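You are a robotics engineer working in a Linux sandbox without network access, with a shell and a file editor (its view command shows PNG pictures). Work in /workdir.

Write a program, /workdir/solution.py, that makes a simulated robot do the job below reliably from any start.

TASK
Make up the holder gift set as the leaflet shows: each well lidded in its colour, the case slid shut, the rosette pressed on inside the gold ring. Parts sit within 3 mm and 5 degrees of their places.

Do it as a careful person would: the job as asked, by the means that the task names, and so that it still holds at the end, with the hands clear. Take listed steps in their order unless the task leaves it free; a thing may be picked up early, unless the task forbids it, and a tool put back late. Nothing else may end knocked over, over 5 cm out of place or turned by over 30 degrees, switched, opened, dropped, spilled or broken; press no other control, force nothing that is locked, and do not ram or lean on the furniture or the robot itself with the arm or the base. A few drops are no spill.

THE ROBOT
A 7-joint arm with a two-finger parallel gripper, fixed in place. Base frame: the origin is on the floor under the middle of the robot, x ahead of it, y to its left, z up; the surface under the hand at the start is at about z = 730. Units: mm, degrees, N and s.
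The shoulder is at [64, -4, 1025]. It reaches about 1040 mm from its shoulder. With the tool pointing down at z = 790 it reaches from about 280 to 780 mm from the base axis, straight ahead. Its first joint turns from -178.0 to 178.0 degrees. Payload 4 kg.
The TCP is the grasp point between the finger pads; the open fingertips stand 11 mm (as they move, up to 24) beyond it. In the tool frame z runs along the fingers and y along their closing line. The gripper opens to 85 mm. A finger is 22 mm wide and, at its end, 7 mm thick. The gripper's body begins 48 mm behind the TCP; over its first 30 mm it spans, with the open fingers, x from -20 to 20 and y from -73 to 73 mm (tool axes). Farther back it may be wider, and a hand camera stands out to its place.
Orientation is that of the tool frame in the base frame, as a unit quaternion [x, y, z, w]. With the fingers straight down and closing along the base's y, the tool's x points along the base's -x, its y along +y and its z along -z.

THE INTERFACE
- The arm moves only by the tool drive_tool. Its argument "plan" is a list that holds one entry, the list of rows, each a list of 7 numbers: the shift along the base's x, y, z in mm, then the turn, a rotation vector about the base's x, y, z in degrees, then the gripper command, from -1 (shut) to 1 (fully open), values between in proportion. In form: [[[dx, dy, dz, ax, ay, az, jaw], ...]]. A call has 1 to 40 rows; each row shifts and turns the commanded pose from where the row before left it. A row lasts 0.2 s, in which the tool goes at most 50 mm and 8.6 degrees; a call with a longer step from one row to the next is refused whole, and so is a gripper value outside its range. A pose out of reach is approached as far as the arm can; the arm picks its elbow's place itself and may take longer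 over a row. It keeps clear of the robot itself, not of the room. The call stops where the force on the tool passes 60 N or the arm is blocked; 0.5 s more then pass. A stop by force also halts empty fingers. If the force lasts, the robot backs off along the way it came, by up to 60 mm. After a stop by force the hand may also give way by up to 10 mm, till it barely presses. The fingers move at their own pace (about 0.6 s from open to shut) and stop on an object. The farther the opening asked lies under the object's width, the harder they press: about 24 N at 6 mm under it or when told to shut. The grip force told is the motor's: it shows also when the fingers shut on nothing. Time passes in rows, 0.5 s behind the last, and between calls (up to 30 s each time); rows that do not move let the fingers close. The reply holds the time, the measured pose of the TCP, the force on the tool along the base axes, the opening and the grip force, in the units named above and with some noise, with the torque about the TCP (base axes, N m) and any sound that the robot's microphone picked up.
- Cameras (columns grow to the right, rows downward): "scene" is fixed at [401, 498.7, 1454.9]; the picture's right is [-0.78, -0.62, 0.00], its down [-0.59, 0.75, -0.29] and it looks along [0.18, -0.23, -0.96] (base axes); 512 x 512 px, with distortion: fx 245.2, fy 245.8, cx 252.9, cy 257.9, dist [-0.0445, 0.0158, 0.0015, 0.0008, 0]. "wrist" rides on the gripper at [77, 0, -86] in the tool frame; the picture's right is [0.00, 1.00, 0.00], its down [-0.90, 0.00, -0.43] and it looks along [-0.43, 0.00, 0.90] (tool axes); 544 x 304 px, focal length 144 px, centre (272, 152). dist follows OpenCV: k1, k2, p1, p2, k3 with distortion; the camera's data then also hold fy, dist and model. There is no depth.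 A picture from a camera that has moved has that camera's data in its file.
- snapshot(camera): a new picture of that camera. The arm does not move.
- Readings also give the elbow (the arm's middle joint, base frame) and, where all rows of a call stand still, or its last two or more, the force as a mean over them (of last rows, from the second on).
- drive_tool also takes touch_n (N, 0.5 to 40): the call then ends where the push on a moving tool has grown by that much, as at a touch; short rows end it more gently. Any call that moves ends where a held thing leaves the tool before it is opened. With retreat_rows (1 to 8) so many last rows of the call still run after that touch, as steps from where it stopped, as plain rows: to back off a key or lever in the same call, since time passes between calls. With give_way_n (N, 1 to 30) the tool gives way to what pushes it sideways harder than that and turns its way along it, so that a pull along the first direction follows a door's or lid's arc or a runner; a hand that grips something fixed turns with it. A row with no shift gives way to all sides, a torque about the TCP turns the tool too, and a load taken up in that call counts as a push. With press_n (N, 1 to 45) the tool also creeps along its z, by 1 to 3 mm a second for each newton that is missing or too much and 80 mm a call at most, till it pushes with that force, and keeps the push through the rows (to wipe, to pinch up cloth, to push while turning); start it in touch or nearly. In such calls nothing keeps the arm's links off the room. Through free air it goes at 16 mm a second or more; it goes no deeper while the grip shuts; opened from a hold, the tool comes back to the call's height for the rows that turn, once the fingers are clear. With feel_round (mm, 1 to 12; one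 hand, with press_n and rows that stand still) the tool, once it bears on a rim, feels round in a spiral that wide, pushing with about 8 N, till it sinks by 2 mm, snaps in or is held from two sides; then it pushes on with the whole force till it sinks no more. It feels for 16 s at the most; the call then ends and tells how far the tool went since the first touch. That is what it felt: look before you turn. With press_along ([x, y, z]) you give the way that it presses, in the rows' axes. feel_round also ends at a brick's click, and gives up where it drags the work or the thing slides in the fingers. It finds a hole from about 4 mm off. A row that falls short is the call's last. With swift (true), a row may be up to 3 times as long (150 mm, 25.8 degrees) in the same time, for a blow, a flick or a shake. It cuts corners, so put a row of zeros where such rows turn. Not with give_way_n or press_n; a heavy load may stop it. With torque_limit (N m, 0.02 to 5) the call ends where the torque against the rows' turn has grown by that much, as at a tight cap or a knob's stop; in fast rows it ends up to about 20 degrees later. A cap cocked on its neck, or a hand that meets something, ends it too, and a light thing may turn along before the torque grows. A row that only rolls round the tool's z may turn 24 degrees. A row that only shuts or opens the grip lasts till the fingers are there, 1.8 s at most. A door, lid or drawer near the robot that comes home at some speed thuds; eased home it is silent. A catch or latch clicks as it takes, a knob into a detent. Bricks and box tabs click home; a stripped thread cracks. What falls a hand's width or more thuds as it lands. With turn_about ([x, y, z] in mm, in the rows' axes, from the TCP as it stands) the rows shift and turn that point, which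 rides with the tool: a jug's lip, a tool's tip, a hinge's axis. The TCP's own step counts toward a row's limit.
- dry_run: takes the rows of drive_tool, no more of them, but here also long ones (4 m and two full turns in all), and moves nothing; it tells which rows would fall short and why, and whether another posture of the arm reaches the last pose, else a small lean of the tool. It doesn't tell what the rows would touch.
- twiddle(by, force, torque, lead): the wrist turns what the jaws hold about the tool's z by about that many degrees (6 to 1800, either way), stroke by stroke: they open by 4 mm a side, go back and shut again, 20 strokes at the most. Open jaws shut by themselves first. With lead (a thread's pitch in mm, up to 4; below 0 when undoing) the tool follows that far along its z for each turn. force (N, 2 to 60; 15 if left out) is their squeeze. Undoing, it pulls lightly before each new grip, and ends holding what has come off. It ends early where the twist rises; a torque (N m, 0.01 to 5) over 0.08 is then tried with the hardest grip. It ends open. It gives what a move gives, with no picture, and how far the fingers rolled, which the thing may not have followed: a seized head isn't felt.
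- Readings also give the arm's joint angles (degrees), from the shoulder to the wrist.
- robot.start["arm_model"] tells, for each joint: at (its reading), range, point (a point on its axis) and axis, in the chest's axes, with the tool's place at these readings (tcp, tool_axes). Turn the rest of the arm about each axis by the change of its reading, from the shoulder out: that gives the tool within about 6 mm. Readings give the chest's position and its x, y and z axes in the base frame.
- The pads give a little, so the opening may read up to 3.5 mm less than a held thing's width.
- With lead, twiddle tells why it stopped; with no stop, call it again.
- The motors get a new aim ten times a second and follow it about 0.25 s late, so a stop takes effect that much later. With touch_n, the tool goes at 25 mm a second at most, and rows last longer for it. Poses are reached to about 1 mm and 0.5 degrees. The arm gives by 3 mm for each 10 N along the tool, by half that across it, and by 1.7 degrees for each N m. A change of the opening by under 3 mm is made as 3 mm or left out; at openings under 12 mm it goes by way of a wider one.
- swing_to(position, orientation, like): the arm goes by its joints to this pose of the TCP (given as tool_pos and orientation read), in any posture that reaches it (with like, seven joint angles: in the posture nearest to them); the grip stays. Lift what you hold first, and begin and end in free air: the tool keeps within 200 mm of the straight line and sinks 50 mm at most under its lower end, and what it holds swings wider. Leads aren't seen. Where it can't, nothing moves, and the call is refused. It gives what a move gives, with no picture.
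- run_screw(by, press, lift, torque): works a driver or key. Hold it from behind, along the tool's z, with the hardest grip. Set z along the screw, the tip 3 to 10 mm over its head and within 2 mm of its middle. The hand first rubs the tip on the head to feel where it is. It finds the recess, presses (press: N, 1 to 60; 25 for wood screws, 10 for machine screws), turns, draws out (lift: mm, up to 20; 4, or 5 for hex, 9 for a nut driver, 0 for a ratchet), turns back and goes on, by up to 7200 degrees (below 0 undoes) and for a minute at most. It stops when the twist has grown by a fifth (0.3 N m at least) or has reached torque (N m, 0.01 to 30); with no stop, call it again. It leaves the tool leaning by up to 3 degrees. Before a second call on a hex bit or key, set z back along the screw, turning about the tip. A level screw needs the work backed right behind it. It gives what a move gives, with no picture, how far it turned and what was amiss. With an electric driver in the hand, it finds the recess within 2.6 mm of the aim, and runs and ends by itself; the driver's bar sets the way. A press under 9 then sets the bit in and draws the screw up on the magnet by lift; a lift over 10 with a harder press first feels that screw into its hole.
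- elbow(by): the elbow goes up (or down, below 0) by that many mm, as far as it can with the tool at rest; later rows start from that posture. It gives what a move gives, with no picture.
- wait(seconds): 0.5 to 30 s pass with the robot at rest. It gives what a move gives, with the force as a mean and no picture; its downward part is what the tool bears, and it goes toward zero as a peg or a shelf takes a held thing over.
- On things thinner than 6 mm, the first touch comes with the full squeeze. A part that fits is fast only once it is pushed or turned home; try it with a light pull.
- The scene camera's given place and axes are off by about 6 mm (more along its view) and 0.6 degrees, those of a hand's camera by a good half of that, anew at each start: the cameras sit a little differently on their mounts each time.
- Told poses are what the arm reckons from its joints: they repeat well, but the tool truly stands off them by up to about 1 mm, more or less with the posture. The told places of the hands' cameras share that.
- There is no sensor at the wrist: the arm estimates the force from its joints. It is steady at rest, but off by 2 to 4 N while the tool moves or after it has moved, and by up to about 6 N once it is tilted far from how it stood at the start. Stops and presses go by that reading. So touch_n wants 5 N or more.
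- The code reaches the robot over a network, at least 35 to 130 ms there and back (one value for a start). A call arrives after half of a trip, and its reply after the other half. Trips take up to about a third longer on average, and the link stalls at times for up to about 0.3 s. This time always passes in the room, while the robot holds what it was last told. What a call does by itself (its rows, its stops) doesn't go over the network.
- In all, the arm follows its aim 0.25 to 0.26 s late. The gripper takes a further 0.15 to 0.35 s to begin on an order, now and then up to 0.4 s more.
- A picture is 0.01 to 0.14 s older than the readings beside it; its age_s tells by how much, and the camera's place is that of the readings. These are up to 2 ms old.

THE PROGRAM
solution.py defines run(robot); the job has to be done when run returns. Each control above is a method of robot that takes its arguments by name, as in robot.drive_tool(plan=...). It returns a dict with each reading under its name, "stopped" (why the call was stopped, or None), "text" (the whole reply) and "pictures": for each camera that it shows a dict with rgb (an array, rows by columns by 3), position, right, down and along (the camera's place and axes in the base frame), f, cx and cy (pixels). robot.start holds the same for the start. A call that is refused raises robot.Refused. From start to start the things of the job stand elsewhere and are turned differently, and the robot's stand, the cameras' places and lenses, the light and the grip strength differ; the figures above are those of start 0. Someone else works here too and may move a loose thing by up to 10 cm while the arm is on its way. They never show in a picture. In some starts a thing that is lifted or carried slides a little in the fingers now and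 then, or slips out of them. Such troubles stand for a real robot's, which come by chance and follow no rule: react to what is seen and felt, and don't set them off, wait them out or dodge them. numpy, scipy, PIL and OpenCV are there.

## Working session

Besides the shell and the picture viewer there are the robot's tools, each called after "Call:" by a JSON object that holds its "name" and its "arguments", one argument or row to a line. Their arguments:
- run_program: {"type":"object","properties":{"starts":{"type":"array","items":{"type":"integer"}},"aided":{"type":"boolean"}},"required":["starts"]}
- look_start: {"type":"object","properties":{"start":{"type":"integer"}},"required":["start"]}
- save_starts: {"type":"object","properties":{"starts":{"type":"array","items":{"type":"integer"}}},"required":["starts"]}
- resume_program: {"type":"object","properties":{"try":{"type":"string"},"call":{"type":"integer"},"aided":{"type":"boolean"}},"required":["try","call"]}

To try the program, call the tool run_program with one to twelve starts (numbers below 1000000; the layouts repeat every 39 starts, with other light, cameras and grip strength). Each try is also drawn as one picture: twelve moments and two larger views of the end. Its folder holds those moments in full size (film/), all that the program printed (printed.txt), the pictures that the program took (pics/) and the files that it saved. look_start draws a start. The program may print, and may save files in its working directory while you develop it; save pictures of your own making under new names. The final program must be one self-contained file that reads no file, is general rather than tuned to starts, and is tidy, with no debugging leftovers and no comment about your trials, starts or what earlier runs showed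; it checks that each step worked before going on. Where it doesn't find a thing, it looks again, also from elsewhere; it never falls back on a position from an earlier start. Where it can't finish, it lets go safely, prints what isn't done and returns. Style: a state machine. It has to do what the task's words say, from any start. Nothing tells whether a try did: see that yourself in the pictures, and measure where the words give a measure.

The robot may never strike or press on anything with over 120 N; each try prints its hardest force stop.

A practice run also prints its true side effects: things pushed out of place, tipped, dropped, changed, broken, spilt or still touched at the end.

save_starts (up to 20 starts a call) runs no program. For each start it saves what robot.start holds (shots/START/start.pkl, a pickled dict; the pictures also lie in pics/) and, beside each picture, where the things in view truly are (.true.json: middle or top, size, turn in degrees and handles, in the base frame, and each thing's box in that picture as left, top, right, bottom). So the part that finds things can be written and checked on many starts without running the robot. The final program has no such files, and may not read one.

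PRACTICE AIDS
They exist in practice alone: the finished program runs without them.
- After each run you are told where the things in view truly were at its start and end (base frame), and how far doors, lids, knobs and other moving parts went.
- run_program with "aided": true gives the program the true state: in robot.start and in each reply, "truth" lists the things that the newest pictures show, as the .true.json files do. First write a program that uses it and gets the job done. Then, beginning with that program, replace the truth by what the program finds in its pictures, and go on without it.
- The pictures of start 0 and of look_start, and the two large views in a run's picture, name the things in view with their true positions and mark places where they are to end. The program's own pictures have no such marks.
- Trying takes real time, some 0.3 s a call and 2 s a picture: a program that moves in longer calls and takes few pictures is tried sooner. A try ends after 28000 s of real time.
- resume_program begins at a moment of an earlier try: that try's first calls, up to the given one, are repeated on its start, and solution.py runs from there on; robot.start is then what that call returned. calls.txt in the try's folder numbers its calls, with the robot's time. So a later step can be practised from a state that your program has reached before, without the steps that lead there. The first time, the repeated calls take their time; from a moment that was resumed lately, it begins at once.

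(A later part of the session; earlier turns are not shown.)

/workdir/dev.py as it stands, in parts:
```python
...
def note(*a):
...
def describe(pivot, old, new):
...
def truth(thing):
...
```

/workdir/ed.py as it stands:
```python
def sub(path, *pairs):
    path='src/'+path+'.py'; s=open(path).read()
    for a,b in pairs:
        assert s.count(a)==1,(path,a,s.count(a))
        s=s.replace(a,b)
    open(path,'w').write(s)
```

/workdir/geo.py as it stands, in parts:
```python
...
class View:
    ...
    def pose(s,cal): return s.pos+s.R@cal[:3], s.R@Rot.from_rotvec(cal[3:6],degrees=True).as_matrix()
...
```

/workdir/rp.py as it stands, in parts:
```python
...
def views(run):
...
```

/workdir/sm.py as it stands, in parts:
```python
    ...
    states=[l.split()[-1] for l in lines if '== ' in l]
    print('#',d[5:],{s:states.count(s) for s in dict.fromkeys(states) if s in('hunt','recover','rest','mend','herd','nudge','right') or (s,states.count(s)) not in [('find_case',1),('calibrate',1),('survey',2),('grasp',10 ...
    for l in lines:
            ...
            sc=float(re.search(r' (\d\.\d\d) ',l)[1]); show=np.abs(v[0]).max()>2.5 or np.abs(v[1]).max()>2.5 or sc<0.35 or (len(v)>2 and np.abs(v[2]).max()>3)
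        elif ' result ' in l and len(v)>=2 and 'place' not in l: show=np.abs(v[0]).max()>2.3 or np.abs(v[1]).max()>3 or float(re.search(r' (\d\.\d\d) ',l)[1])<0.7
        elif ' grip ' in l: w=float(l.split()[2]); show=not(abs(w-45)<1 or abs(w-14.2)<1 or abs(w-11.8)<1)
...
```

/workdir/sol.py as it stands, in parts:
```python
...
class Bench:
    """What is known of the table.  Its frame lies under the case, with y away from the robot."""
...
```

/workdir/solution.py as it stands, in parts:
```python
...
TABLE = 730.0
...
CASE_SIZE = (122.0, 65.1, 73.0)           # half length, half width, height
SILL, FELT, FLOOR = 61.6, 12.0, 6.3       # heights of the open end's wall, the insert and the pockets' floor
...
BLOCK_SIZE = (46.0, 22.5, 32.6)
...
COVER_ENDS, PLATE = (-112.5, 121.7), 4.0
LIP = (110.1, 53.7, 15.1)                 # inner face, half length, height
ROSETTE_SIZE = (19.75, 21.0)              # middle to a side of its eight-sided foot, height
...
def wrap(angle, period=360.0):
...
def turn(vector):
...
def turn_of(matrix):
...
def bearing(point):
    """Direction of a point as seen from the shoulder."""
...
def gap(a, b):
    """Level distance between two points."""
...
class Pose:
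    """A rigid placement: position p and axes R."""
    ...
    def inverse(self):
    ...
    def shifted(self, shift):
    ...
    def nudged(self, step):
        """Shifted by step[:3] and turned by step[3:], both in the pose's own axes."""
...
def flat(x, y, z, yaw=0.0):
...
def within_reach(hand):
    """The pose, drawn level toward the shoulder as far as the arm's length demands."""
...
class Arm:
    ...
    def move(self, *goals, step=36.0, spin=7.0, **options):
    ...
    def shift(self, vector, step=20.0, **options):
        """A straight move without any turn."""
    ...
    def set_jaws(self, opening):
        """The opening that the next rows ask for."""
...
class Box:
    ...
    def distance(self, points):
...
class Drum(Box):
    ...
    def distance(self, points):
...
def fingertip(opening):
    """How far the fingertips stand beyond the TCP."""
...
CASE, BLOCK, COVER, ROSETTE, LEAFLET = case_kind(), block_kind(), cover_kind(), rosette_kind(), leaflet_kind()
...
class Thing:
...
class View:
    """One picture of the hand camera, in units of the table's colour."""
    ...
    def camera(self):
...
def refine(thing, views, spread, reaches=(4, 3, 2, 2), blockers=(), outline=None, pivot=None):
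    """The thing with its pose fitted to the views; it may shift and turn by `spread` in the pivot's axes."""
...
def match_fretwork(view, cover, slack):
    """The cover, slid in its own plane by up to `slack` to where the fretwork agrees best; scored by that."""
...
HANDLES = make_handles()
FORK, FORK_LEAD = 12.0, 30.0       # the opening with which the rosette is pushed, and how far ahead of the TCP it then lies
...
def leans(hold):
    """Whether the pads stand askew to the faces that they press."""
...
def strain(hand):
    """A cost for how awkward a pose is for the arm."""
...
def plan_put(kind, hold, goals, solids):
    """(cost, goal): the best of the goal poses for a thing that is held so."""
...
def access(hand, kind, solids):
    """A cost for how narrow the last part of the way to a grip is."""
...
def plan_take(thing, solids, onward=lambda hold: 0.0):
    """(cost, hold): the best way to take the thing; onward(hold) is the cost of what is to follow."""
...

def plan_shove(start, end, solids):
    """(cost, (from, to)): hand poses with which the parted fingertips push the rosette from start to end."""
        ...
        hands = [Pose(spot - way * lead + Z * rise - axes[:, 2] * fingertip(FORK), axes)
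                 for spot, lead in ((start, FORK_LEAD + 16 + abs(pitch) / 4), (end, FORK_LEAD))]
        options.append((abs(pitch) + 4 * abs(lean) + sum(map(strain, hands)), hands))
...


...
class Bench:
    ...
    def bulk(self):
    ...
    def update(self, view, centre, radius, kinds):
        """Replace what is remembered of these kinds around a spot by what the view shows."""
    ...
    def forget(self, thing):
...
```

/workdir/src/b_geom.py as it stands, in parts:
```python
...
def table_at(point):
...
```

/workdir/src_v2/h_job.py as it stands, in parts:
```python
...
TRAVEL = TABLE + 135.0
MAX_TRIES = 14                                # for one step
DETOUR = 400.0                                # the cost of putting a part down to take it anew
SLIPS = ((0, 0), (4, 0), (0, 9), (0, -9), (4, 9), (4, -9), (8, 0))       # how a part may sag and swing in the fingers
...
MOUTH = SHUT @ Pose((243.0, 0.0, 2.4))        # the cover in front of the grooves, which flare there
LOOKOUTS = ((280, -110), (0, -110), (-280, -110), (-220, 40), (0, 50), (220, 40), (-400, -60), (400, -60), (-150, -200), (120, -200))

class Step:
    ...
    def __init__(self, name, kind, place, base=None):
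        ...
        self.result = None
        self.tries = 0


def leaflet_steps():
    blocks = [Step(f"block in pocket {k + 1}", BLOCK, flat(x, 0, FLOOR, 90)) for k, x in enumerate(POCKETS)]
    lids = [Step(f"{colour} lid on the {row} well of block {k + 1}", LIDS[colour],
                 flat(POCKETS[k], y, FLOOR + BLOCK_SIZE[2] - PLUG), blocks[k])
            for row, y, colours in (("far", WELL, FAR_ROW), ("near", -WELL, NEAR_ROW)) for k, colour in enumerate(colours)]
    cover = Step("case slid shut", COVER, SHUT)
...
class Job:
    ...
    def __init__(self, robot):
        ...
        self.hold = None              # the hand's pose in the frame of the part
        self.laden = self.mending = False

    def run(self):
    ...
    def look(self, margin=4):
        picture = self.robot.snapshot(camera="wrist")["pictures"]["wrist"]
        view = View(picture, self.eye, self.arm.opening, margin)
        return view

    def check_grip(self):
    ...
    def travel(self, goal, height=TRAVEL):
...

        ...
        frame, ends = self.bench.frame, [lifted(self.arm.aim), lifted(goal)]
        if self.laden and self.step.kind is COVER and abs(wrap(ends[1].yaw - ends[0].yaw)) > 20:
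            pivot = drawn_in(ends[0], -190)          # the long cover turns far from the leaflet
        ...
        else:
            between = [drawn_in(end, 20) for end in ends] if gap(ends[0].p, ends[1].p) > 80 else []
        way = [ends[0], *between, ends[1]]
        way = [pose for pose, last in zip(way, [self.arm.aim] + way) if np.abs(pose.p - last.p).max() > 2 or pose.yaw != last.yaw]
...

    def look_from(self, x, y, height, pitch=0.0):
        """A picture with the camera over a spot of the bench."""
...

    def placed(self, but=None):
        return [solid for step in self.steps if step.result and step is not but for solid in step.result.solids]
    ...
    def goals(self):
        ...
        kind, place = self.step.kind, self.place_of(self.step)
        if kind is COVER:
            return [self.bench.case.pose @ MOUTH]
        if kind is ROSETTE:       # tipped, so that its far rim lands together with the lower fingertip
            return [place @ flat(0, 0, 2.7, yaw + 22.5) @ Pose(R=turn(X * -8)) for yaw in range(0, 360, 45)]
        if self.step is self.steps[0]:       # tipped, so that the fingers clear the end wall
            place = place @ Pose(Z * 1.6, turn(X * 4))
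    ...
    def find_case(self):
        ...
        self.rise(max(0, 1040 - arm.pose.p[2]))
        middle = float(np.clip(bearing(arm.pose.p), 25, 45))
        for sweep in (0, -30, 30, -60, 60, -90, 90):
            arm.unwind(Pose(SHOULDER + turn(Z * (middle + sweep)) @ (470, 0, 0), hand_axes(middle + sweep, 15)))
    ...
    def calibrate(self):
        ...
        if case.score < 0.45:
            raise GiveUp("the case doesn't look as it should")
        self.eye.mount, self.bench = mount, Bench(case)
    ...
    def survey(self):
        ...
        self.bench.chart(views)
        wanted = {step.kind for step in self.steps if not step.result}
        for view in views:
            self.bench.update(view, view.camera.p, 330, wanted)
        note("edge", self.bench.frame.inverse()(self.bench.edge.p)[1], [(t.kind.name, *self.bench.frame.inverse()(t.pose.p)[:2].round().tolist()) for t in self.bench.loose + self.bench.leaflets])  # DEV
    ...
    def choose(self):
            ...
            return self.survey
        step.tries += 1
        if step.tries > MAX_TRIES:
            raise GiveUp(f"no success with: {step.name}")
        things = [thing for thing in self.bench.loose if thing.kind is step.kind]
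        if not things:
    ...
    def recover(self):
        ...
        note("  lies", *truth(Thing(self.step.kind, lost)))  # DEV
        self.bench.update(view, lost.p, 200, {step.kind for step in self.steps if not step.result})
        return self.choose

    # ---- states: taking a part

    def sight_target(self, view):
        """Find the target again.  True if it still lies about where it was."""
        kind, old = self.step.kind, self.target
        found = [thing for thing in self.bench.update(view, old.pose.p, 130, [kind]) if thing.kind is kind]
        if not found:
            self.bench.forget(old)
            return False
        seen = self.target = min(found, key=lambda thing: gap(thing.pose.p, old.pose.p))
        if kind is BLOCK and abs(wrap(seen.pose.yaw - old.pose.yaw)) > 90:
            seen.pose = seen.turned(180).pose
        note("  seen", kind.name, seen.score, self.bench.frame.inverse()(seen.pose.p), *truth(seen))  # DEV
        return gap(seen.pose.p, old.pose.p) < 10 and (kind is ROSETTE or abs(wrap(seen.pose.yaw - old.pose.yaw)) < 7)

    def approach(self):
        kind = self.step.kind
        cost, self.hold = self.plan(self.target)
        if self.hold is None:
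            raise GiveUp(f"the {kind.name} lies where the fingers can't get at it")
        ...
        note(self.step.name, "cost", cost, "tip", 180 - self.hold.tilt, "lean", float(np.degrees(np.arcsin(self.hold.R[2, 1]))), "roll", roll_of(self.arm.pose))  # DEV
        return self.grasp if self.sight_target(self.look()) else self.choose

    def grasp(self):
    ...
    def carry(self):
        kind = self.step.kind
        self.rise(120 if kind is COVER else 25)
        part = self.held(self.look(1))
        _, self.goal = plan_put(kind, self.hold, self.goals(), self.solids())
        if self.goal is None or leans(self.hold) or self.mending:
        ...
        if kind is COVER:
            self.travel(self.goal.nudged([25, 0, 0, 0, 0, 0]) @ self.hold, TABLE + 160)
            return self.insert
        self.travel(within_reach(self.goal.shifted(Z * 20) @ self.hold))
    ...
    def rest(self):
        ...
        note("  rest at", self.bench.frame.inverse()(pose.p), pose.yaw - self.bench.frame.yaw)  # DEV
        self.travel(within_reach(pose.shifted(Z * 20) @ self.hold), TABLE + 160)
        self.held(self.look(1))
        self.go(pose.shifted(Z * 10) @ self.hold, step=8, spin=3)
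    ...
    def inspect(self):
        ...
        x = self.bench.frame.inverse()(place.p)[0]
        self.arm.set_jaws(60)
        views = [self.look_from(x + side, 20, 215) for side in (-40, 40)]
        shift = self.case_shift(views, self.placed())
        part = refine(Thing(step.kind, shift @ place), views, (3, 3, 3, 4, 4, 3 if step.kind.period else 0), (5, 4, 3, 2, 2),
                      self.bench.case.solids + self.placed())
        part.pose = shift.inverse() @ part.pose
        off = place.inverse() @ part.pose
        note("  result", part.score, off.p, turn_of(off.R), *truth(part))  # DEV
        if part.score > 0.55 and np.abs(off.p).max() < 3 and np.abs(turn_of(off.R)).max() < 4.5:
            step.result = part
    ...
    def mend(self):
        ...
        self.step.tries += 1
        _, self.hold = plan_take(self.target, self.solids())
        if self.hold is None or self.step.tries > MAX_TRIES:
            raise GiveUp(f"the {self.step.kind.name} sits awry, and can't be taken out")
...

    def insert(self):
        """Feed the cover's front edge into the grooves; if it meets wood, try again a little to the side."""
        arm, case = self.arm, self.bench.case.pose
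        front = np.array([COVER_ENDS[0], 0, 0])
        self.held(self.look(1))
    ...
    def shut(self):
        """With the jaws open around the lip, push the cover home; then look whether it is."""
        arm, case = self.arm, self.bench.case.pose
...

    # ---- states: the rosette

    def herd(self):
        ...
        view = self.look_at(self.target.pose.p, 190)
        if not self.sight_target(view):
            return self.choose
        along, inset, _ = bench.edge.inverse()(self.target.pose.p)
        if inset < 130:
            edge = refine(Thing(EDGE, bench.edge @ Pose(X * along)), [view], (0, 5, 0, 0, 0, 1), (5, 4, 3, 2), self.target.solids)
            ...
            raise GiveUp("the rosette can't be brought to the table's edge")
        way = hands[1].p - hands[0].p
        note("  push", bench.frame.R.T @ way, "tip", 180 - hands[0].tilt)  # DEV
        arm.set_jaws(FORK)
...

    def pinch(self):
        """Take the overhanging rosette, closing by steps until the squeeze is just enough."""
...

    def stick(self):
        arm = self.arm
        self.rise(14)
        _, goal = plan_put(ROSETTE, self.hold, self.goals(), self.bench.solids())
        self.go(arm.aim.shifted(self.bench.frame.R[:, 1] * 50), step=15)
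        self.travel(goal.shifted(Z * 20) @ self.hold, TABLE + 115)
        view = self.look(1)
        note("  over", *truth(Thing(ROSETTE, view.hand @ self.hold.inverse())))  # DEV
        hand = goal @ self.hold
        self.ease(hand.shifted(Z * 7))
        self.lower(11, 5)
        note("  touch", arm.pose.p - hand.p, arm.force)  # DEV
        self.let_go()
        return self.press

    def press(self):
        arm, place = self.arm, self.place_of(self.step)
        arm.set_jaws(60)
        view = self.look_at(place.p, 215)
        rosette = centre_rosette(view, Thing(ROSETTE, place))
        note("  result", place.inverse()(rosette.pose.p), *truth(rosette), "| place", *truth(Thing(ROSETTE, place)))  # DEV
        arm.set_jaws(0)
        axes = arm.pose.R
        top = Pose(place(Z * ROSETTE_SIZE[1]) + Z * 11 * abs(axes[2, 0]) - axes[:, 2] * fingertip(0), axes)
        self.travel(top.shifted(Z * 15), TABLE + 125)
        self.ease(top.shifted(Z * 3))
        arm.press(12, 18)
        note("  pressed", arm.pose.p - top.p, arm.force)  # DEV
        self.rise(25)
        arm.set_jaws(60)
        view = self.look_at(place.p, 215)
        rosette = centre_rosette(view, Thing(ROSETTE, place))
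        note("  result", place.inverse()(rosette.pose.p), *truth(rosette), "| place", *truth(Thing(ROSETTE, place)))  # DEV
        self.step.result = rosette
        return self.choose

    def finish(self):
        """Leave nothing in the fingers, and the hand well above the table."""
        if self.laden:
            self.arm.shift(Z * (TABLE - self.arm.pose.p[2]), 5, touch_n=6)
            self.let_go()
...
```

```bash
cd /workdir; cat > /tmp/e2.py <<'E'
from ed import sub
s=open('src/h_job.py').read()
def between(a,b):
    i=s.index(a); return s[i:s.index(b,i)]
sub('h_job',
("MAX_TRIES = 14                                # for one step\n","MAX_TRIES = 20                                # for one step\n"),
("LOOKOUTS = (","FERRY = TABLE + 95.0                          # the height at which the cover is carried\nPUSH_FORCE, PRESS_FORCE = 15.0, 18.0          # on the rosette\nLOOKOUTS = ("),
('''        self.tries = 0

''','''        self.tries = 0

    def attempt(self):
        self.tries += 1
        if self.tries > MAX_TRIES:
            raise GiveUp(f"no success with: {self.name}")

'''),
('''        self.laden = self.mending = False
''','''        self.laden = self.mending = self.pressed = False
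        self.sweeps = iter((0, -30, 30, -60, 60, -90, 90))
        self.nudges = []              # how far the rosette was from the ring's middle before each nudge
'''),
('''        view = View(picture, self.eye, self.arm.opening, margin)
        return view
''','''        return View(picture, self.eye, self.arm.opening, margin)
'''),
(between("        if self.laden and self.step.kind is COVER and abs","        way = [ends[0]"),
'''        between = [drawn_in(end, 20) for end in ends] if gap(ends[0].p, ends[1].p) > 80 else []
'''),
('''    def look_from(self''','''    def ferry(self, goal):
        """Carry the long cover to a pose; it turns about its middle, over the open table."""
        start = self.arm.aim @ self.hold.inverse()
        clearing = self.bench.case.pose(X * 270) - self.bench.frame.R[:, 1] * 150
        way = [flat(*spot[:2], FERRY, yaw) for spot, yaw in ((clearing, start.yaw), (clearing, goal.yaw), (goal.p, goal.yaw))]
        self.go(*(within_reach(pose @ self.hold) for pose in [*way, goal]), step=22, about=self.hold.inverse().p)

    def look_from(self'''),
('''        if kind is ROSETTE:       # tipped, so that its far rim lands together with the lower fingertip
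            return [place @ flat(0, 0, 2.7, yaw + 22.5) @ Pose(R=turn(X * -8)) for yaw in range(0, 360, 45)]
''','''        if kind is ROSETTE:       # tipped about its middle, so that its far rim is as low as the lower fingertip
            return [place @ flat(0, 0, 0, yaw) @ Pose((0, -1.5, 3.9), turn(X * -8)) for yaw in (-157.5, -22.5, 22.5, 157.5)]
'''),
("        for sweep in (0, -30, 30, -60, 60, -90, 90):","        for sweep in self.sweeps:"),
('''        middle = float(np.clip(bearing(arm.pose.p), 25, 45))''','''        middle = float(np.clip(bearing(np.array(self.robot.start["tool_pos"])), 25, 45))'''),
('''            raise GiveUp("the case doesn't look as it should")''','''            return self.find_case'''),
('''        step.tries += 1
        if step.tries > MAX_TRIES:
            raise GiveUp(f"no success with: {step.name}")
        things =''','''        step.attempt()
        things ='''),
('''    def placed(self, but=None):''','''    def wanted(self):
        return {step.kind for step in self.steps if not step.result}

    def placed(self, but=None):'''),
('''        wanted = {step.kind for step in self.steps if not step.result}
''',''),
("view.camera.p, 330, wanted)","view.camera.p, 330, self.wanted())"),
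(between("        self.bench.update(view, lost.p, 200","    # ---- states: taking"),
'''        self.bench.update(view, lost.p, 200, self.wanted())
        if self.bench.bulk[0].distance(table_at(lost.p).p[None])[0] > (130 if self.step.kind is COVER else 50):
            return self.choose
        return self.check_top if self.step.kind in (COVER, ROSETTE) else self.inspect

'''),
(between("    def sight_target(","    def approach("),
'''    def sight_target(self, view):
        """Find the target and its neighbours again.  Gives how far the target has moved."""
        kind, old = self.step.kind, self.target
        found = [thing for thing in self.bench.update(view, old.pose.p, 130, self.wanted() - {COVER} | {kind}) if thing.kind is kind]
        if not found:
            self.bench.forget(old)
            return np.inf
        seen = self.target = min(found, key=lambda thing: gap(thing.pose.p, old.pose.p))
        if kind is BLOCK and abs(wrap(seen.pose.yaw - old.pose.yaw)) > 90:
            seen.pose = seen.turned(180).pose
        note("  seen", kind.name, seen.score, self.bench.frame.inverse()(seen.pose.p), *truth(seen))  # DEV
        turned = 0 if kind is ROSETTE else abs(wrap(seen.pose.yaw - old.pose.yaw))
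        return max(gap(seen.pose.p, old.pose.p), 1.5 * turned)

'''),
('''        return self.grasp if self.sight_target(self.look()) else self.choose
''','''        if self.sight_target(self.look()) > 10 or access(self.target.pose @ self.hold, kind, self.solids(self.target)) == np.inf:
            return self.choose
        return self.grasp
'''),
(between("        self.rise(120 if kind is COVER else 25)","        part = self.held(self.look(1))\n        _, self.goal"),
'''        if kind is COVER:
            self.draw_cover()
        else:
            self.rise(25)
'''),
("            self.travel(self.goal.nudged([25, 0, 0, 0, 0, 0]) @ self.hold, TABLE + 160)\n","            self.ferry(self.goal @ Pose(X * 25))\n"),
("        self.travel(within_reach(pose.shifted(Z * 20) @ self.hold), TABLE + 160)\n",
'''        if kind is COVER:
            self.ferry(pose.shifted(Z * 20))
        else:
            self.travel(within_reach(pose.shifted(Z * 20) @ self.hold))
'''),
(between("        part = refine(Thing(step.kind, shift @ place), views","        part.pose = shift.inverse()"),
'''        blockers = self.bench.case.solids + self.placed()
        part = refine(Thing(step.kind, shift @ place), views, (3, 3, 3, 4, 4, 3 if step.kind.period else 0), (5, 4, 3, 2, 2), blockers)
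        if part.score < 0.55:
            levels = [self.bench.case.pose @ Pose(Z * z) for z in (FELT, FLOOR + BLOCK_SIZE[2])]
            strays = [stray for stray in find_strays(views, step.kind, levels, blockers)
                      if all(gap(stray.pose.p, other.result.pose.p) > 12 for other in self.steps if other.result and other.kind is step.kind)]
            part = max([part, *strays], key=lambda thing: thing.score)
'''),
(between("        if part.score > 0.55 and np.abs(off.p)","        _, self.hold = plan_take(self.target, self.solids())"),
'''        if part.score < 0.55:
            return self.survey
        if np.abs(off.p).max() > 3 or np.abs(turn_of(off.R)).max() > 4.5:
            self.target = part
            return self.mend
        step.result = part
        return self.choose

    def mend(self):
        """Take a part that sits awry out again."""
        self.step.attempt()
'''),
("        if self.hold is None or self.step.tries > MAX_TRIES:","        if self.hold is None:"),
('''    def insert(self):''','''    def draw_cover(self):
        """Lift the cover; if it leans on the case, draw it away first."""
        arm, case = self.arm, self.bench.case.pose
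        front = self.target.pose([(COVER_ENDS[0], y, 0) for y in (-60, 0, 60)])
        if self.bench.bulk[0].distance(front).min() < 3:
            arm.shift(Z * 4)
            arm.shift(case.R[:, 0] * (CASE_SIZE[0] + 15 - case.inverse()(front)[:, 0].min()), 4, touch_n=15)
        self.rise(120 if leans(self.hold) else FERRY + LIP[2] - arm.pose.p[2] - 15 + fingertip(12))

    def insert(self):'''),
(between('''        """With the jaws open around the lip, push''',"        arm, case = self.arm, self.bench.case.pose\n        way"),
'''        """With the jaws open around the lip, push the cover home."""
'''),
(between("        arm.set_jaws(60)\n        view = self.look_from(0, 10, 250)","    # ---- states: the rosette"),
'''        return self.check_top

    def reach_lip(self):
        """Bring the open jaws down around the lip of a cover that isn't quite home."""
        self.step.attempt()
        home = self.bench.case.pose @ SHUT
        _, self.hold = plan_take(self.target, self.bench.solids(self.target), lambda hold: np.inf if leans(hold) else strain(home @ hold))
        if self.hold is None:
            raise GiveUp("the cover's lip is out of reach")
        hand = self.target.pose.shifted(Z * 2) @ self.hold
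        self.arm.set_jaws(HANDLES[COVER].release)
        self.travel(within_reach(hand @ Pose(Z * -36)))
        return self.shut if self.arm.move(hand, step=6, touch_n=7) else self.check_top

    def check_top(self):
        """Look from above whether the cover is home and, at the last step, whether the rosette is in the ring."""
        case, sliding = self.bench.case, self.steps[-2]
        self.arm.set_jaws(60)
        view = self.look_from(0, 0, 210)
        home = self.case_shift([view], Thing(COVER, case.pose @ SHUT).solids) @ case.pose @ SHUT
        cover = match_fretwork(view, Thing(COVER, home @ Pose(X * 60)), 70)
        cover = match_fretwork(view, refine(cover, [view], (4, 1, 1, 0.3, 0.3, 0.5), (4, 3, 2, 2), case.solids), 0)
        off = home.inverse() @ cover.pose
        note("  result", cover.score, off.p, turn_of(off.R), *truth(cover))  # DEV
        sliding.result = None
        if cover.score < 0.4 or np.abs(off.p[1:]).max() > 3:
            return self.choose
        self.bench.loose = [thing for thing in self.bench.loose if thing.kind is not COVER]
        if off.p[0] > 1:
            self.target = cover
            return self.reach_lip
        sliding.result = cover
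        return self.choose if self.step is sliding else self.judge_rosette(view)

'''),
(between("        if not self.sight_target(view):\n            return self.choose\n        along","        along, inset, _ = bench.edge.inverse()(self.target.pose.p)\n        if inset < 130"),
'''        if self.sight_target(view) > 30:
            return self.choose
'''),
(between("        way = hands[1].p - hands[0].p\n","    def pinch("),
'''        self.shove(*hands)
        return self.choose

    def shove(self, start, end):
        """Push the rosette along with the parted fingertips."""
        arm = self.arm
        way = (end.p - start.p) / gap(end.p, start.p)
        note("  push", self.bench.frame.R.T @ (end.p - start.p), "tip", 180 - start.tilt)  # DEV
        arm.set_jaws(FORK)
        self.travel(within_reach(start.shifted(Z * 32)), start.p[2] + 75)
        if arm.move(start, step=5, touch_n=5):
            arm.shift(end.p - arm.aim.p, min(6, gap(end.p, start.p) / 6), touch_n=PUSH_FORCE)
            note("  pushed", self.bench.frame.R.T @ (arm.pose.p - end.p), self.bench.frame.R.T @ arm.force)  # DEV
            self.target.pose = flat(*(arm.pose(Z * fingertip(FORK)) + way * FORK_LEAD)[:2], self.target.pose.p[2])
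            arm.shift(way * -5)
        self.rise(30)

'''),
(between("    def stick(","    def finish("),
'''    def stick(self):
        """Bring the rosette over the ring, and let it go just clear of the cover."""
        arm, cover = self.arm, self.step.base.result
        self.rise(14)
        self.go(arm.aim.shifted(self.bench.frame.R[:, 1] * 50), step=15)
        _, goal = plan_put(ROSETTE, self.hold, self.goals(), self.bench.solids())
        self.travel(goal.shifted(Z * 20) @ self.hold, TABLE + 115)
        view = self.look(1)
        blockers = self.bench.case.solids + Thing(ROSETTE, view.hand @ self.hold.inverse()).solids
        seen = refine(cover, [view], (2, 2, 0.7, 0.3, 0.3, 0.4), (3, 2, 2), blockers)
        note("  over", seen.score, *describe(cover.pose, cover.pose, seen.pose), *truth(Thing(ROSETTE, view.hand @ self.hold.inverse())))  # DEV
        hand = (goal @ self.hold).shifted((seen.pose.p - cover.pose.p) * (1, 1, 0) * (seen.score > 0.4))
        self.ease(hand.shifted(Z * 4))
        arm.move(hand, step=1.5, touch_n=5)
        note("  touch", arm.pose.p - hand.p, arm.force)  # DEV
        self.let_go()
        self.pressed = False
        return self.check_top

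    def judge_rosette(self, view):
        """The state that the rosette's place on the cover calls for."""
        cover = self.step.base.result
        spot = rosette_on_cover(view, cover)
        if spot is None:
            return self.choose
        self.target = Thing(ROSETTE, cover.pose @ Pose(spot))
        miss = np.linalg.norm(spot)
        note("  ring", spot, self.pressed, *truth(self.target), *ring_truth())  # DEV
        if miss > (2.6 if self.pressed or len(self.nudges) > 1 else 1.9) and len(self.nudges) < 8:
            return self.nudge
        if not self.pressed:
            return self.press
        if miss > 3:
            raise GiveUp("the rosette is off the ring's middle")
        self.step.result = self.target
        return self.choose

    def nudge(self):
        """Push the rosette to the ring's middle; if it didn't follow the last time, a little further, to get it loose."""
        ring, at = self.step.base.result.pose.p, self.target.pose.p
        miss = gap(ring, at)
        stuck = bool(self.nudges) and abs(self.nudges[-1] - miss) < 0.8
        self.nudges.append(miss)
        hands = plan_shove(at, ring + (ring - at) / miss * 2.5 * stuck, self.bench.solids(), 5)[1]
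        if hands is None:
            raise GiveUp("the rosette lies where it can't be pushed into the ring")
        self.shove(*hands)
        self.pressed = False
        return self.check_top

    def press(self):
        arm = self.arm
        axes = arm.pose.R
        top = Pose(self.target.pose(Z * ROSETTE_SIZE[1]) + Z * 11 * abs(axes[2, 0]) - axes[:, 2] * fingertip(0), axes)
        self.step.attempt()
        arm.set_jaws(0)
        self.travel(top.shifted(Z * 15), TABLE + 125)
        self.ease(top.shifted(Z * 3))
        arm.press(PRESS_FORCE, 20)
        note("  pressed", arm.pose.p - top.p, arm.force)  # DEV
        self.pressed = arm.force[2] > 0.6 * PRESS_FORCE
        self.rise(25)
        return self.check_top

'''))
sub('g_plan',
("def plan_shove(start, end, solids):","def plan_shove(start, end, solids, run_up=16):"),
("FORK_LEAD + 16 + abs","FORK_LEAD + run_up + abs"))
E
PYTHONPATH=. python3 /tmp/e2.py; cat >> dev.py <<'E'
def ring_truth():
    t={x['name']:np.array(x['centre']) for x in REC.log[-1][2].get('truth') or []}
    if 'stick-on rosette' not in t or 'sliding fretwork lid' not in t: return ()
    return 'TRUE',(turn(Z*45)@(t['stick-on rosette']-t['sliding fretwork lid']))[:2]+(4.6,0)
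E
sed -i 's/def truth(\*a): return ()\\n/def truth(*a): return ()\\ndef ring_truth(): return ()\\n/' build.py; python3 build.py dev.py; python3 -m pyflakes solution.py 2>/dev/null | head; grep -n "rise(120" src/h_job.py
```

```text
451:        self.rise(120 if leans(self.hold) else FERRY + LIP[2] - arm.pose.p[2] - 15 + fingertip(12))
```

```bash
cd /workdir; python3 - <<'E'
from ed import sub
sub('h_job',("FERRY + LIP[2] - arm.pose.p[2] - 15 + fingertip(12))","max(FERRY - self.target.pose.p[2], 25))"))
E
python3 build.py dev.py; cat > t18.py <<'E'
from rp import *
import sol,time
T=turn(Z*45); sol.note=lambda *a: print(*a,end=' ')
for s in (1,2,3,4,6,8):
    V,case=views(f'042_start{s}'); txt=open(f'runs/042_start{s}/notes.txt').read()
    k0=int(re.findall(r'\[(\d+)\]   result .*\n.*== choose\n.*== (?:herd|hunt)',txt)[0])
    for k in (k0,sorted(V)[-1]):
        v=V[k]; t0=time.time(); home=case.pose@SHUT
        cover=match_fretwork(v,Thing(COVER,home@Pose(X*60)),70); s0=cover.score
        cover=match_fretwork(v,refine(cover,[v],(4,1,1,.3,.3,.5),(4,3,2,2),case.solids),0)
        print(s,k,'%.2f %.2f'%(s0,cover.score),(home.inverse()@cover.pose).p,end=' '); print(rosette_on_cover(v,cover),'%.1fs'%(time.time()-t0))
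V,case=views('041_start0'); B=Bench(case)
for k in sorted(V):
    if k<186: continue
    v=V[k]; t0=time.time(); B.loose=[]; f=B.update(v,case.pose((260,0,0)),200,[COVER]); t=[x for x in v.truth if 'slid' in x['name']]
    print(k,case.pose.inverse()(v.camera.p),[(round(c.score,2),c.pose((4.6,0,5.5))-t[0]['centre'],c.pose.tilt,c.pose.yaw,t[0]['yaw']) for c in f],'%.1fs'%(time.time()-t0))
E
python3 t18.py
```

```text
1 206 0.73 0.77 [-1.81 -0.76  0.75]   density 0.030833333730697632 None 0.1s
1 255 0.74 0.76 [-1.56 -0.58  0.47]   density 0.7786111235618591 [3.08 0.1  0.  ] 0.1s
2 208 0.80 0.83 [-1.04 -1.27  0.25]   density 0.003888888983055949 None 0.0s
2 286 0.74 0.78 [-1.03 -0.96  0.24]   density 0.7916666865348816 [2.34 0.72 0.  ] 0.1s
3 122 0.17 0.15 [-0.92 18.12 -0.13]   density 1.0 [74.43  1.3   0.  ] 0.1s
3 273 0.77 0.79 [-1.12  0.44  0.34]   density 0.7741666436195374 [1.97 0.55 0.  ] 0.1s
4 210 0.83 0.83 [-1.43 -1.62  0.39]   density 0.029722223058342934 None 0.0s
4 280 0.77 0.79 [-1.83 -1.19  0.39]   density 0.7938888669013977 [1.09 2.37 0.  ] 0.1s
6 218 0.80 0.82 [-1.18 -1.12  0.72]   density 0.06555555760860443 None 0.0s
6 304 0.76 0.79 [-1.56 -0.73  0.68]   density 0.8213889002799988 [ 2.65 -0.09  0.  ] 0.1s
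8 229 0.78 0.78 [-1.37 -0.22  0.16]   density 0.028333334252238274 None 0.0s
8 260 0.74 0.76 [-1.48 -0.4   0.35]   density 0.793055534362793 [2.53 0.09 0.  ] 0.1s
188 [265.03  -5.43 253.6 ] [(0.85, array([-0.97,  0.04, -0.22]), 18.44757666308995, -46.617047840489384, -47.0)] 2.6s
190 [ 281.02 -111.09  283.4 ] [(0.75, array([-1.38,  0.07, -0.16]), 18.092009421565844, -46.72161622547944, -47.0)] 2.2s
192 [221.23  38.74 282.8 ] [(0.86, array([-0.67,  0.08, -0.21]), 18.560997825244296, -46.71768317994826, -47.0)] 2.4s
194 [401.55 -61.53 283.67] [(0.54, array([ 13.51, -15.41,  -7.22]), 18.671368294582116, -46.67871917953235, -47.0)] 0.7s
196 [ 122.26 -201.77  283.19] [] 2.0s
198 [   2.59 -111.82  283.89] [(0.5, array([ 7.63, -9.13, -4.65]), 18.455613028336828, 133.39521968527268, -47.0)] 2.2s
200 [  1.58  48.34 283.39] [(0.83, array([-1.55,  1.67,  1.12]), 18.703333952402748, -46.64217126569244, -47.0)] 2.5s
202 [-147.62 -201.5   284.3 ] [] 2.0s
204 [-217.69   38.51  283.99] [(0.5, array([ 1.77, -2.49, -1.95]), 17.90016269181532, -46.64308163684847, -47.0)] 2.0s
206 [-277.76 -111.11  283.99] [] 2.0s
208 [-398.31  -60.36  283.4 ] [] 2.0s
```

```bash
cd /workdir; python3 - <<'E'
from ed import sub
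sub('g_plan',
('''        if COVER in kinds and gap(centre, self.sill.p) < radius + 120 and all(thing.kind is not COVER for thing in found):
            ramps = [self.sill @ Pose(R=turn(Y * slope)) @ Pose((90, 0, -6)) for slope in (0, 8, 16, 23)]
            found += distinct([cover for ramp in ramps for cover in find_covers(view, ramp, 70, self.bulk)], np.inf)
''','''        covers = [thing for thing in found if thing.kind is COVER]
        if COVER in kinds and gap(centre, self.sill.p) < radius + 120 and not (covers and covers[0].pose.tilt < 8):
            ramps = [self.sill @ Pose(R=turn(Y * slope)) @ Pose((90, 0, -6)) for slope in (0, 8, 16, 23)]
            covers += [cover for ramp in ramps for cover in find_covers(view, ramp, 70, self.bulk)]
            found = [thing for thing in found if thing.kind is not COVER] + distinct(covers, np.inf)
'''))
E
python3 build.py dev.py; python3 - <<'E'
s=open('/workdir/sm.py').read()
s=s.replace("elif ' result ' in l","elif re.search(r'\\]   (ring|pushed) ',l): show=' ring ' in l or np.abs(v[0]).max()>2.5\n        elif ' result ' in l").replace("('press',1),","('press',1),('check_top',3),")
open('/workdir/sm.py','w').write(s)
E
```

```text
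(no output)
```

Call:
{"name": "run_program", "arguments": {
  "starts": [9,10,11,12,14,15,16,18],
  "aided": true
}}

```text
start 9: the program ran to its end; ended at 440 s after 246 calls; force stops 0; side effects: none; picture: runs/051_start9/film.png
truly, at the start (base frame, mm): waxed holder block middle [305.0, 423.0, 746.0], turned -146.0 degrees; waxed holder block middle [454.0, 553.0, 746.0], turned -135.0 degrees; waxed holder block middle [331.0, 341.0, 746.0], turned 50.0 degrees; knobbed lid middle [429.0, 295.0, 743.0], turned 180.0 degrees; knobbed lid middle [474.0, 166.0, 743.0], turned 9.0 degrees; knobbed lid middle [589.0, 189.0, 743.0], turned 62.0 degrees; knobbed lid middle [189.0, 489.0, 743.0], turned -98.0 degrees; knobbed lid middle [514.0, 245.0, 743.0], turned 140.0 degrees; knobbed lid middle [745.0, 264.0, 743.0], turned -69.0 degrees; sliding fretwork lid middle [775.0, 66.0, 748.0], turned -153.0 degrees; stick-on rosette middle [335.0, 577.0, 740.0], turned 135.0 degrees; presentation case middle [561.0, 391.0, 766.0], turned -45.0 degrees
truly, at the end (base frame, mm): waxed holder block middle [609.0, 342.0, 752.0], turned -135.0 degrees; waxed holder block middle [510.0, 440.0, 752.0], turned 45.0 degrees; knobbed lid middle [526.0, 455.0, 775.0], turned 179.0 degrees; knobbed lid middle [496.0, 426.0, 775.0], turned 37.0 degrees; knobbed lid middle [624.0, 359.0, 775.0], turned 144.0 degrees; knobbed lid middle [594.0, 328.0, 775.0], turned -56.0 degrees; sliding fretwork lid middle [563.0, 388.0, 802.0], turned -45.0 degrees; stick-on rosette middle [559.0, 392.0, 806.0], turned -24.0 degrees; presentation case middle [560.0, 392.0, 766.0], turned -45.0 degrees; leaflet middle [802.0, 520.0, 863.0], turned -55.0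 degrees

start 10: the program ran to its end; ended at 476 s after 264 calls; force stops 0; side effects: none; picture: runs/051_start10/film.png
truly, at the start (base frame, mm): waxed holder block middle [189.0, 427.0, 746.0], turned -16.0 degrees; waxed holder block middle [337.0, 531.0, 746.0], turned -118.0 degrees; waxed holder block middle [443.0, 260.0, 746.0], turned 122.0 degrees; knobbed lid middle [325.0, 274.0, 743.0], turned 149.0 degrees; knobbed lid middle [820.0, 153.0, 743.0], turned 64.0 degrees; knobbed lid middle [697.0, 145.0, 743.0], turned -131.0 degrees; knobbed lid middle [463.0, 525.0, 743.0], turned -172.0 degrees; knobbed lid middle [489.0, 149.0, 743.0], turned -46.0 degrees; knobbed lid middle [576.0, 133.0, 743.0], turned -165.0 degrees; sliding fretwork lid middle [645.0, -42.0, 752.0], turned 129.0 degrees; stick-on rosette middle [348.0, 368.0, 740.0], turned -146.0 degrees; presentation case middle [561.0, 320.0, 766.0], turned -45.0 degrees
truly, at the end (base frame, mm): waxed holder block middle [512.0, 371.0, 752.0], turned -135.0 degrees; waxed holder block middle [611.0, 272.0, 752.0], turned 45.0 degrees; knobbed lid middle [596.0, 257.0, 775.0], turned 134.0 degrees; knobbed lid middle [498.0, 355.0, 775.0], turned 94.0 degrees; knobbed lid middle [627.0, 287.0, 775.0], turned -117.0 degrees; knobbed lid middle [528.0, 386.0, 775.0], turned -135.0 degrees; sliding fretwork lid middle [564.0, 319.0, 802.0], turned -45.0 degrees; stick-on rosette middle [562.0, 322.0, 806.0], turned 67.0 degrees; presentation case middle [560.0, 321.0, 766.0], turned -45.0 degrees; leaflet middle [713.0, 479.0, 863.0], turned -46.0 degrees

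start 11: the program ran to its end; ended at 376 s after 205 calls; force stops 0; side effects: none; picture: runs/051_start11/film.png
truly, at the start (base frame, mm): waxed holder block middle [287.0, 379.0, 746.0], turned 173.0 degrees; waxed holder block middle [482.0, 472.0, 746.0], turned 141.0 degrees; waxed holder block middle [426.0, 184.0, 746.0], turned 48.0 degrees; knobbed lid middle [354.0, 288.0, 743.0], turned 61.0 degrees; knobbed lid middle [615.0, 55.0, 743.0], turned -82.0 degrees; knobbed lid middle [568.0, 0.0, 743.0], turned -146.0 degrees; knobbed lid middle [546.0, 186.0, 743.0], turned -43.0 degrees; knobbed lid middle [511.0, 105.0, 743.0], turned -30.0 degrees; knobbed lid middle [479.0, 369.0, 743.0], turned 69.0 degrees; sliding fretwork lid middle [807.0, -57.0, 747.0], turned -12.0 degrees; stick-on rosette middle [418.0, 429.0, 740.0], turned 100.0 degrees; presentation case middle [631.0, 250.0, 766.0], turned -45.0 degrees
truly, at the end (base frame, mm): waxed holder block middle [632.0, 249.0, 752.0], turned -135.0 degrees; waxed holder block middle [682.0, 200.0, 752.0], turned -135.0 degrees; waxed holder block middle [583.0, 299.0, 752.0], turned 45.0 degrees; knobbed lid middle [599.0, 314.0, 775.0], turned 45.0 degrees; knobbed lid middle [648.0, 264.0, 775.0], turned -52.0 degrees; knobbed lid middle [618.0, 234.0, 775.0], turned -117.0 degrees; knobbed lid middle [569.0, 284.0, 775.0], turned -43.0 degrees; knobbed lid middle [698.0, 215.0, 775.0], turned -30.0 degrees; knobbed lid middle [667.0, 185.0, 775.0], turned 89.0 degrees; sliding fretwork lid middle [807.0, -57.0, 747.0], turned -12.0 degrees; stick-on rosette middle [418.0, 429.0, 740.0], turned 100.0 degrees; wooden collar middle [206.0, 448.0, 754.0], turned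 -49.0 degrees; narrow ribbon reel middle [165.0, 489.0, 763.0], turned 130.0 degrees; narrow ribbon reel middle [124.0, 530.0, 763.0], turned 130.0 degrees; presentation case middle [632.0, 250.0, 766.0], turned -45.0 degrees; narrow ribbon reel middle [83.0, 571.0, 763.0], turned 130.0 degrees
Stopped: the cover lies where the fingers can't get at it
Not done: case slid shut
Not done: rosette pressed on

start 12: the program ran to its end; ended at 466 s after 247 calls; force stops 0; side effects: none; picture: runs/051_start12/film.png
truly, at the start (base frame, mm): waxed holder block middle [210.0, 510.0, 746.0], turned -166.0 degrees; waxed holder block middle [318.0, 474.0, 746.0], turned 21.0 degrees; waxed holder block middle [323.0, 357.0, 746.0], turned 48.0 degrees; knobbed lid middle [251.0, 626.0, 743.0], turned -94.0 degrees; knobbed lid middle [408.0, 268.0, 743.0], turned 151.0 degrees; knobbed lid middle [453.0, 179.0, 743.0], turned -178.0 degrees; knobbed lid middle [602.0, 279.0, 743.0], turned 51.0 degrees; knobbed lid middle [440.0, 362.0, 743.0], turned -41.0 degrees; knobbed lid middle [495.0, 248.0, 743.0], turned 71.0 degrees; sliding fretwork lid middle [620.0, 144.0, 748.0], turned 50.0 degrees; stick-on rosette middle [361.0, 623.0, 740.0], turned -101.0 degrees; wooden collar middle [100.0, 625.0, 754.0], turned -49.0 degrees
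truly, at the end (base frame, mm): waxed holder block middle [574.0, 377.0, 752.0], turned -135.0 degrees; waxed holder block middle [475.0, 476.0, 752.0], turned 45.0 degrees; knobbed lid middle [558.0, 362.0, 775.0], turned -139.0 degrees; knobbed lid middle [459.0, 462.0, 775.0], turned 141.0 degrees; knobbed lid middle [589.0, 392.0, 774.0], turned -56.0 degrees; knobbed lid middle [490.0, 491.0, 775.0], turned 85.0 degrees; sliding fretwork lid middle [528.0, 424.0, 802.0], turned -45.0 degrees; stick-on rosette middle [525.0, 428.0, 806.0], turned -115.0 degrees; presentation case middle [525.0, 427.0, 766.0], turned -45.0 degrees; leaflet middle [776.0, 573.0, 863.0], turned -46.0 degrees

start 14: the program ran to its end; ended at 701 s after 393 calls; force stops 0; side effects: set rosette broken; picture: runs/051_start14/film.png
truly, at the start (base frame, mm): waxed holder block middle [446.0, 601.0, 746.0], turned -110.0 degrees; waxed holder block middle [311.0, 519.0, 746.0], turned 69.0 degrees; waxed holder block middle [423.0, 283.0, 746.0], turned 17.0 degrees; knobbed lid middle [446.0, 178.0, 743.0], turned 140.0 degrees; knobbed lid middle [497.0, 137.0, 743.0], turned -51.0 degrees; knobbed lid middle [554.0, 103.0, 743.0], turned 142.0 degrees; knobbed lid middle [480.0, 480.0, 743.0], turned 84.0 degrees; knobbed lid middle [812.0, 136.0, 743.0], turned 55.0 degrees; knobbed lid middle [553.0, 238.0, 743.0], turned 169.0 degrees; sliding fretwork lid middle [718.0, -3.0, 752.0], turned -45.0 degrees; stick-on rosette middle [282.0, 413.0, 740.0], turned -132.0 degrees; wooden collar middle [206.0, 519.0, 754.0], turned -49.0 degrees; narrow ribbon reel middle [165.0, 560.0, 763.0], turned 130.0 degrees; narrow ribbon reel middle [124.0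, 601.0, 763.0], turned 130.0 degrees; narrow ribbon reel middle [83.0, 642.0, 763.0], turned 130.0 degrees; stop peg middle [14.0, 676.0, 758.0], turned -45.0 degrees
truly, at the end (base frame, mm): sliding fretwork lid middle [633.0, 317.0, 802.0], turned -45.0 degrees; stick-on rosette middle [244.0, 320.0, 740.0], turned -128.0 degrees; wooden collar middle [206.0, 519.0, 754.0], turned -49.0 degrees; narrow ribbon reel middle [165.0, 560.0, 763.0], turned 130.0 degrees; narrow ribbon reel middle [124.0, 601.0, 763.0], turned 130.0 degrees; narrow ribbon reel middle [83.0, 642.0, 763.0], turned 130.0 degrees; presentation case middle [631.0, 321.0, 766.0], turned -45.0 degrees
Stopped: no success with: rosette pressed on
Not done: rosette pressed on

start 15: the program ran to its end; ended at 564 s after 295 calls; force stops 0; side effects: set rosette broken; picture: runs/051_start15/film.png
truly, at the start (base frame, mm): waxed holder block middle [337.0, 355.0, 746.0], turned -126.0 degrees; waxed holder block middle [181.0, 401.0, 746.0], turned 21.0 degrees; waxed holder block middle [378.0, 237.0, 746.0], turned 40.0 degrees; knobbed lid middle [471.0, 469.0, 743.0], turned -74.0 degrees; knobbed lid middle [664.0, 101.0, 743.0], turned -86.0 degrees; knobbed lid middle [525.0, 108.0, 743.0], turned 30.0 degrees; knobbed lid middle [511.0, 216.0, 743.0], turned -42.0 degrees; knobbed lid middle [443.0, 143.0, 743.0], turned -167.0 degrees; knobbed lid middle [571.0, 54.0, 743.0], turned -2.0 degrees; sliding fretwork lid middle [726.0, -93.0, 753.0], turned -50.0 degrees; stick-on rosette middle [385.0, 510.0, 740.0], turned -108.0 degrees; wooden collar middle [171.0, 484.0, 754.0], turned -49.0 degrees; narrow ribbon reel middle [130.0, 525.0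, 763.0], turned 130.0 degrees; narrow ribbon reel middle [89.0, 566.0, 763.0], turned 130.0 degrees; narrow ribbon reel middle [48.0, 607.0, 763.0], turned 130.0 degrees
truly, at the end (base frame, mm): waxed holder block middle [646.0, 237.0, 752.0], turned 45.0 degrees; waxed holder block middle [547.0, 336.0, 752.0], turned 44.0 degrees; knobbed lid middle [563.0, 350.0, 775.0], turned -91.0 degrees; knobbed lid middle [531.0, 321.0, 774.0], turned -57.0 degrees; knobbed lid middle [662.0, 252.0, 775.0], turned 45.0 degrees; knobbed lid middle [631.0, 222.0, 775.0], turned 27.0 degrees; sliding fretwork lid middle [599.0, 283.0, 802.0], turned -45.0 degrees; stick-on rosette middle [596.0, 286.0, 806.0], turned 115.0 degrees; presentation case middle [596.0, 286.0, 766.0], turned -45.0 degrees; leaflet middle [791.0, 460.0, 863.0], turned -41.0 degrees

start 16: the program ran to its end; ended at 143 s after 72 calls; force stops 0; side effects: none; picture: runs/051_start16/film.png
truly, at the start (base frame, mm): waxed holder block middle [382.0, 454.0, 746.0], turned 148.0 degrees; waxed holder block middle [210.0, 390.0, 746.0], turned 178.0 degrees; waxed holder block middle [492.0, 619.0, 746.0], turned -78.0 degrees; knobbed lid middle [307.0, 262.0, 743.0], turned -9.0 degrees; knobbed lid middle [417.0, 152.0, 743.0], turned 151.0 degrees; knobbed lid middle [748.0, 182.0, 743.0], turned -74.0 degrees; knobbed lid middle [325.0, 564.0, 743.0], turned 2.0 degrees; knobbed lid middle [430.0, 239.0, 743.0], turned 55.0 degrees; knobbed lid middle [513.0, 181.0, 743.0], turned -72.0 degrees; sliding fretwork lid middle [648.0, -3.0, 752.0], turned -45.0 degrees; stick-on rosette middle [354.0, 341.0, 740.0], turned 130.0 degrees; presentation case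 middle [561.0, 320.0, 766.0], turned -45.0 degrees
truly, at the end (base frame, mm): waxed holder block middle [561.0, 320.0, 752.0], turned -135.0 degrees; waxed holder block middle [511.0, 369.0, 752.0], turned -135.0 degrees; waxed holder block middle [492.0, 619.0, 746.0], turned -78.0 degrees; knobbed lid middle [307.0, 262.0, 743.0], turned -9.0 degrees; knobbed lid middle [417.0, 152.0, 743.0], turned 151.0 degrees; knobbed lid middle [325.0, 564.0, 743.0], turned 2.0 degrees; knobbed lid middle [430.0, 239.0, 743.0], turned 55.0 degrees; knobbed lid middle [513.0, 181.0, 743.0], turned -72.0 degrees; sliding fretwork lid middle [648.0, -3.0, 752.0], turned -45.0 degrees; stick-on rosette middle [354.0, 341.0, 740.0], turned 130.0 degrees; wooden collar middle [136.0, 519.0, 754.0], turned -49.0 degrees; narrow ribbon reel middle [95.0, 560.0, 763.0], turned 130.0 degrees; narrow ribbon reel middle [54.0, 601.0, 763.0], turned 130.0 degrees; narrow ribbon reel middle [13.0, 642.0, 763.0], turned 130.0 degrees; stop peg middle [-57.0, 676.0, 758.0], turned -45.0 degrees; stop peg middle [-88.0, 707.0, 758.0], turned -45.0 degrees
Stopped: no block is to be seen
Not done: block in pocket 3
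Not done: red lid on the far well of block 1
Not done: yellow lid on the far well of block 2
Not done: green lid on the far well of block 3
Not done: yellow lid on the near well of block 1
Not done: green lid on the near well of block 2
Not done: red lid on the near well of block 3
Not done: case slid shut
Not done: rosette pressed on

start 18: the program ran to its end; ended at 164 s after 85 calls; force stops 0; side effects: none; picture: runs/051_start18/film.png
truly, at the start (base frame, mm): waxed holder block middle [590.0, 610.0, 746.0], turned -29.0 degrees; waxed holder block middle [425.0, 537.0, 746.0], turned 76.0 degrees; waxed holder block middle [392.0, 255.0, 746.0], turned -35.0 degrees; knobbed lid middle [489.0, 168.0, 743.0], turned -40.0 degrees; knobbed lid middle [351.0, 346.0, 743.0], turned -73.0 degrees; knobbed lid middle [561.0, 63.0, 743.0], turned -36.0 degrees; knobbed lid middle [500.0, 459.0, 743.0], turned -70.0 degrees; knobbed lid middle [589.0, 208.0, 743.0], turned -25.0 degrees; knobbed lid middle [618.0, 118.0, 743.0], turned 106.0 degrees; sliding fretwork lid middle [757.0, 55.0, 747.0], turned 64.0 degrees; stick-on rosette middle [342.0, 581.0, 740.0], turned -25.0 degrees; wooden collar middle [206.0, 519.0, 754.0], turned -49.0 degrees; narrow ribbon reel middle [165.0, 560.0, 763.0], turned 130.0 degrees; narrow ribbon reel middle [124.0, 601.0, 763.0], turned 130.0 degrees; narrow ribbon reel middle [83.0, 642.0, 763.0], turned 130.0 degrees; presentation case middle [631.0, 320.0, 766.0], turned -45.0 degrees
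truly, at the end (base frame, mm): waxed holder block middle [590.0, 610.0, 746.0], turned -29.0 degrees; waxed holder block middle [509.0, 430.0, 752.0], turned 44.0 degrees; waxed holder block middle [583.0, 370.0, 752.0], turned 45.0 degrees; knobbed lid middle [489.0, 168.0, 743.0], turned -40.0 degrees; knobbed lid middle [561.0, 63.0, 743.0], turned -36.0 degrees; knobbed lid middle [466.0, 481.0, 743.0], turned -43.0 degrees; knobbed lid middle [589.0, 208.0, 743.0], turned -25.0 degrees; knobbed lid middle [618.0, 118.0, 743.0], turned 106.0 degrees; sliding fretwork lid middle [757.0, 55.0, 747.0], turned 64.0 degrees; stick-on rosette middle [342.0, 581.0, 740.0], turned -25.0 degrees; grooved post middle [1122.0, -241.0, 805.0], turned 45.0 degrees; grooved post middle [1160.0, -279.0, 805.0], turned 135.0 degrees; fretwork panel middle [1224.0, -159.0, 786.0], turned 45.0 degrees; leaflet middle [822.0, 407.0, 863.0], turned -49.0 degrees
Stopped: no block is to be seen
Not done: block in pocket 2
Not done: block in pocket 3
Not done: red lid on the far well of block 1
Not done: yellow lid on the far well of block 2
Not done: green lid on the far well of block 3
Not done: yellow lid on the near well of block 1
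Not done: green lid on the near well of block 2
Not done: red lid on the near well of block 3
Not done: case slid shut
Not done: rosette pressed on
```

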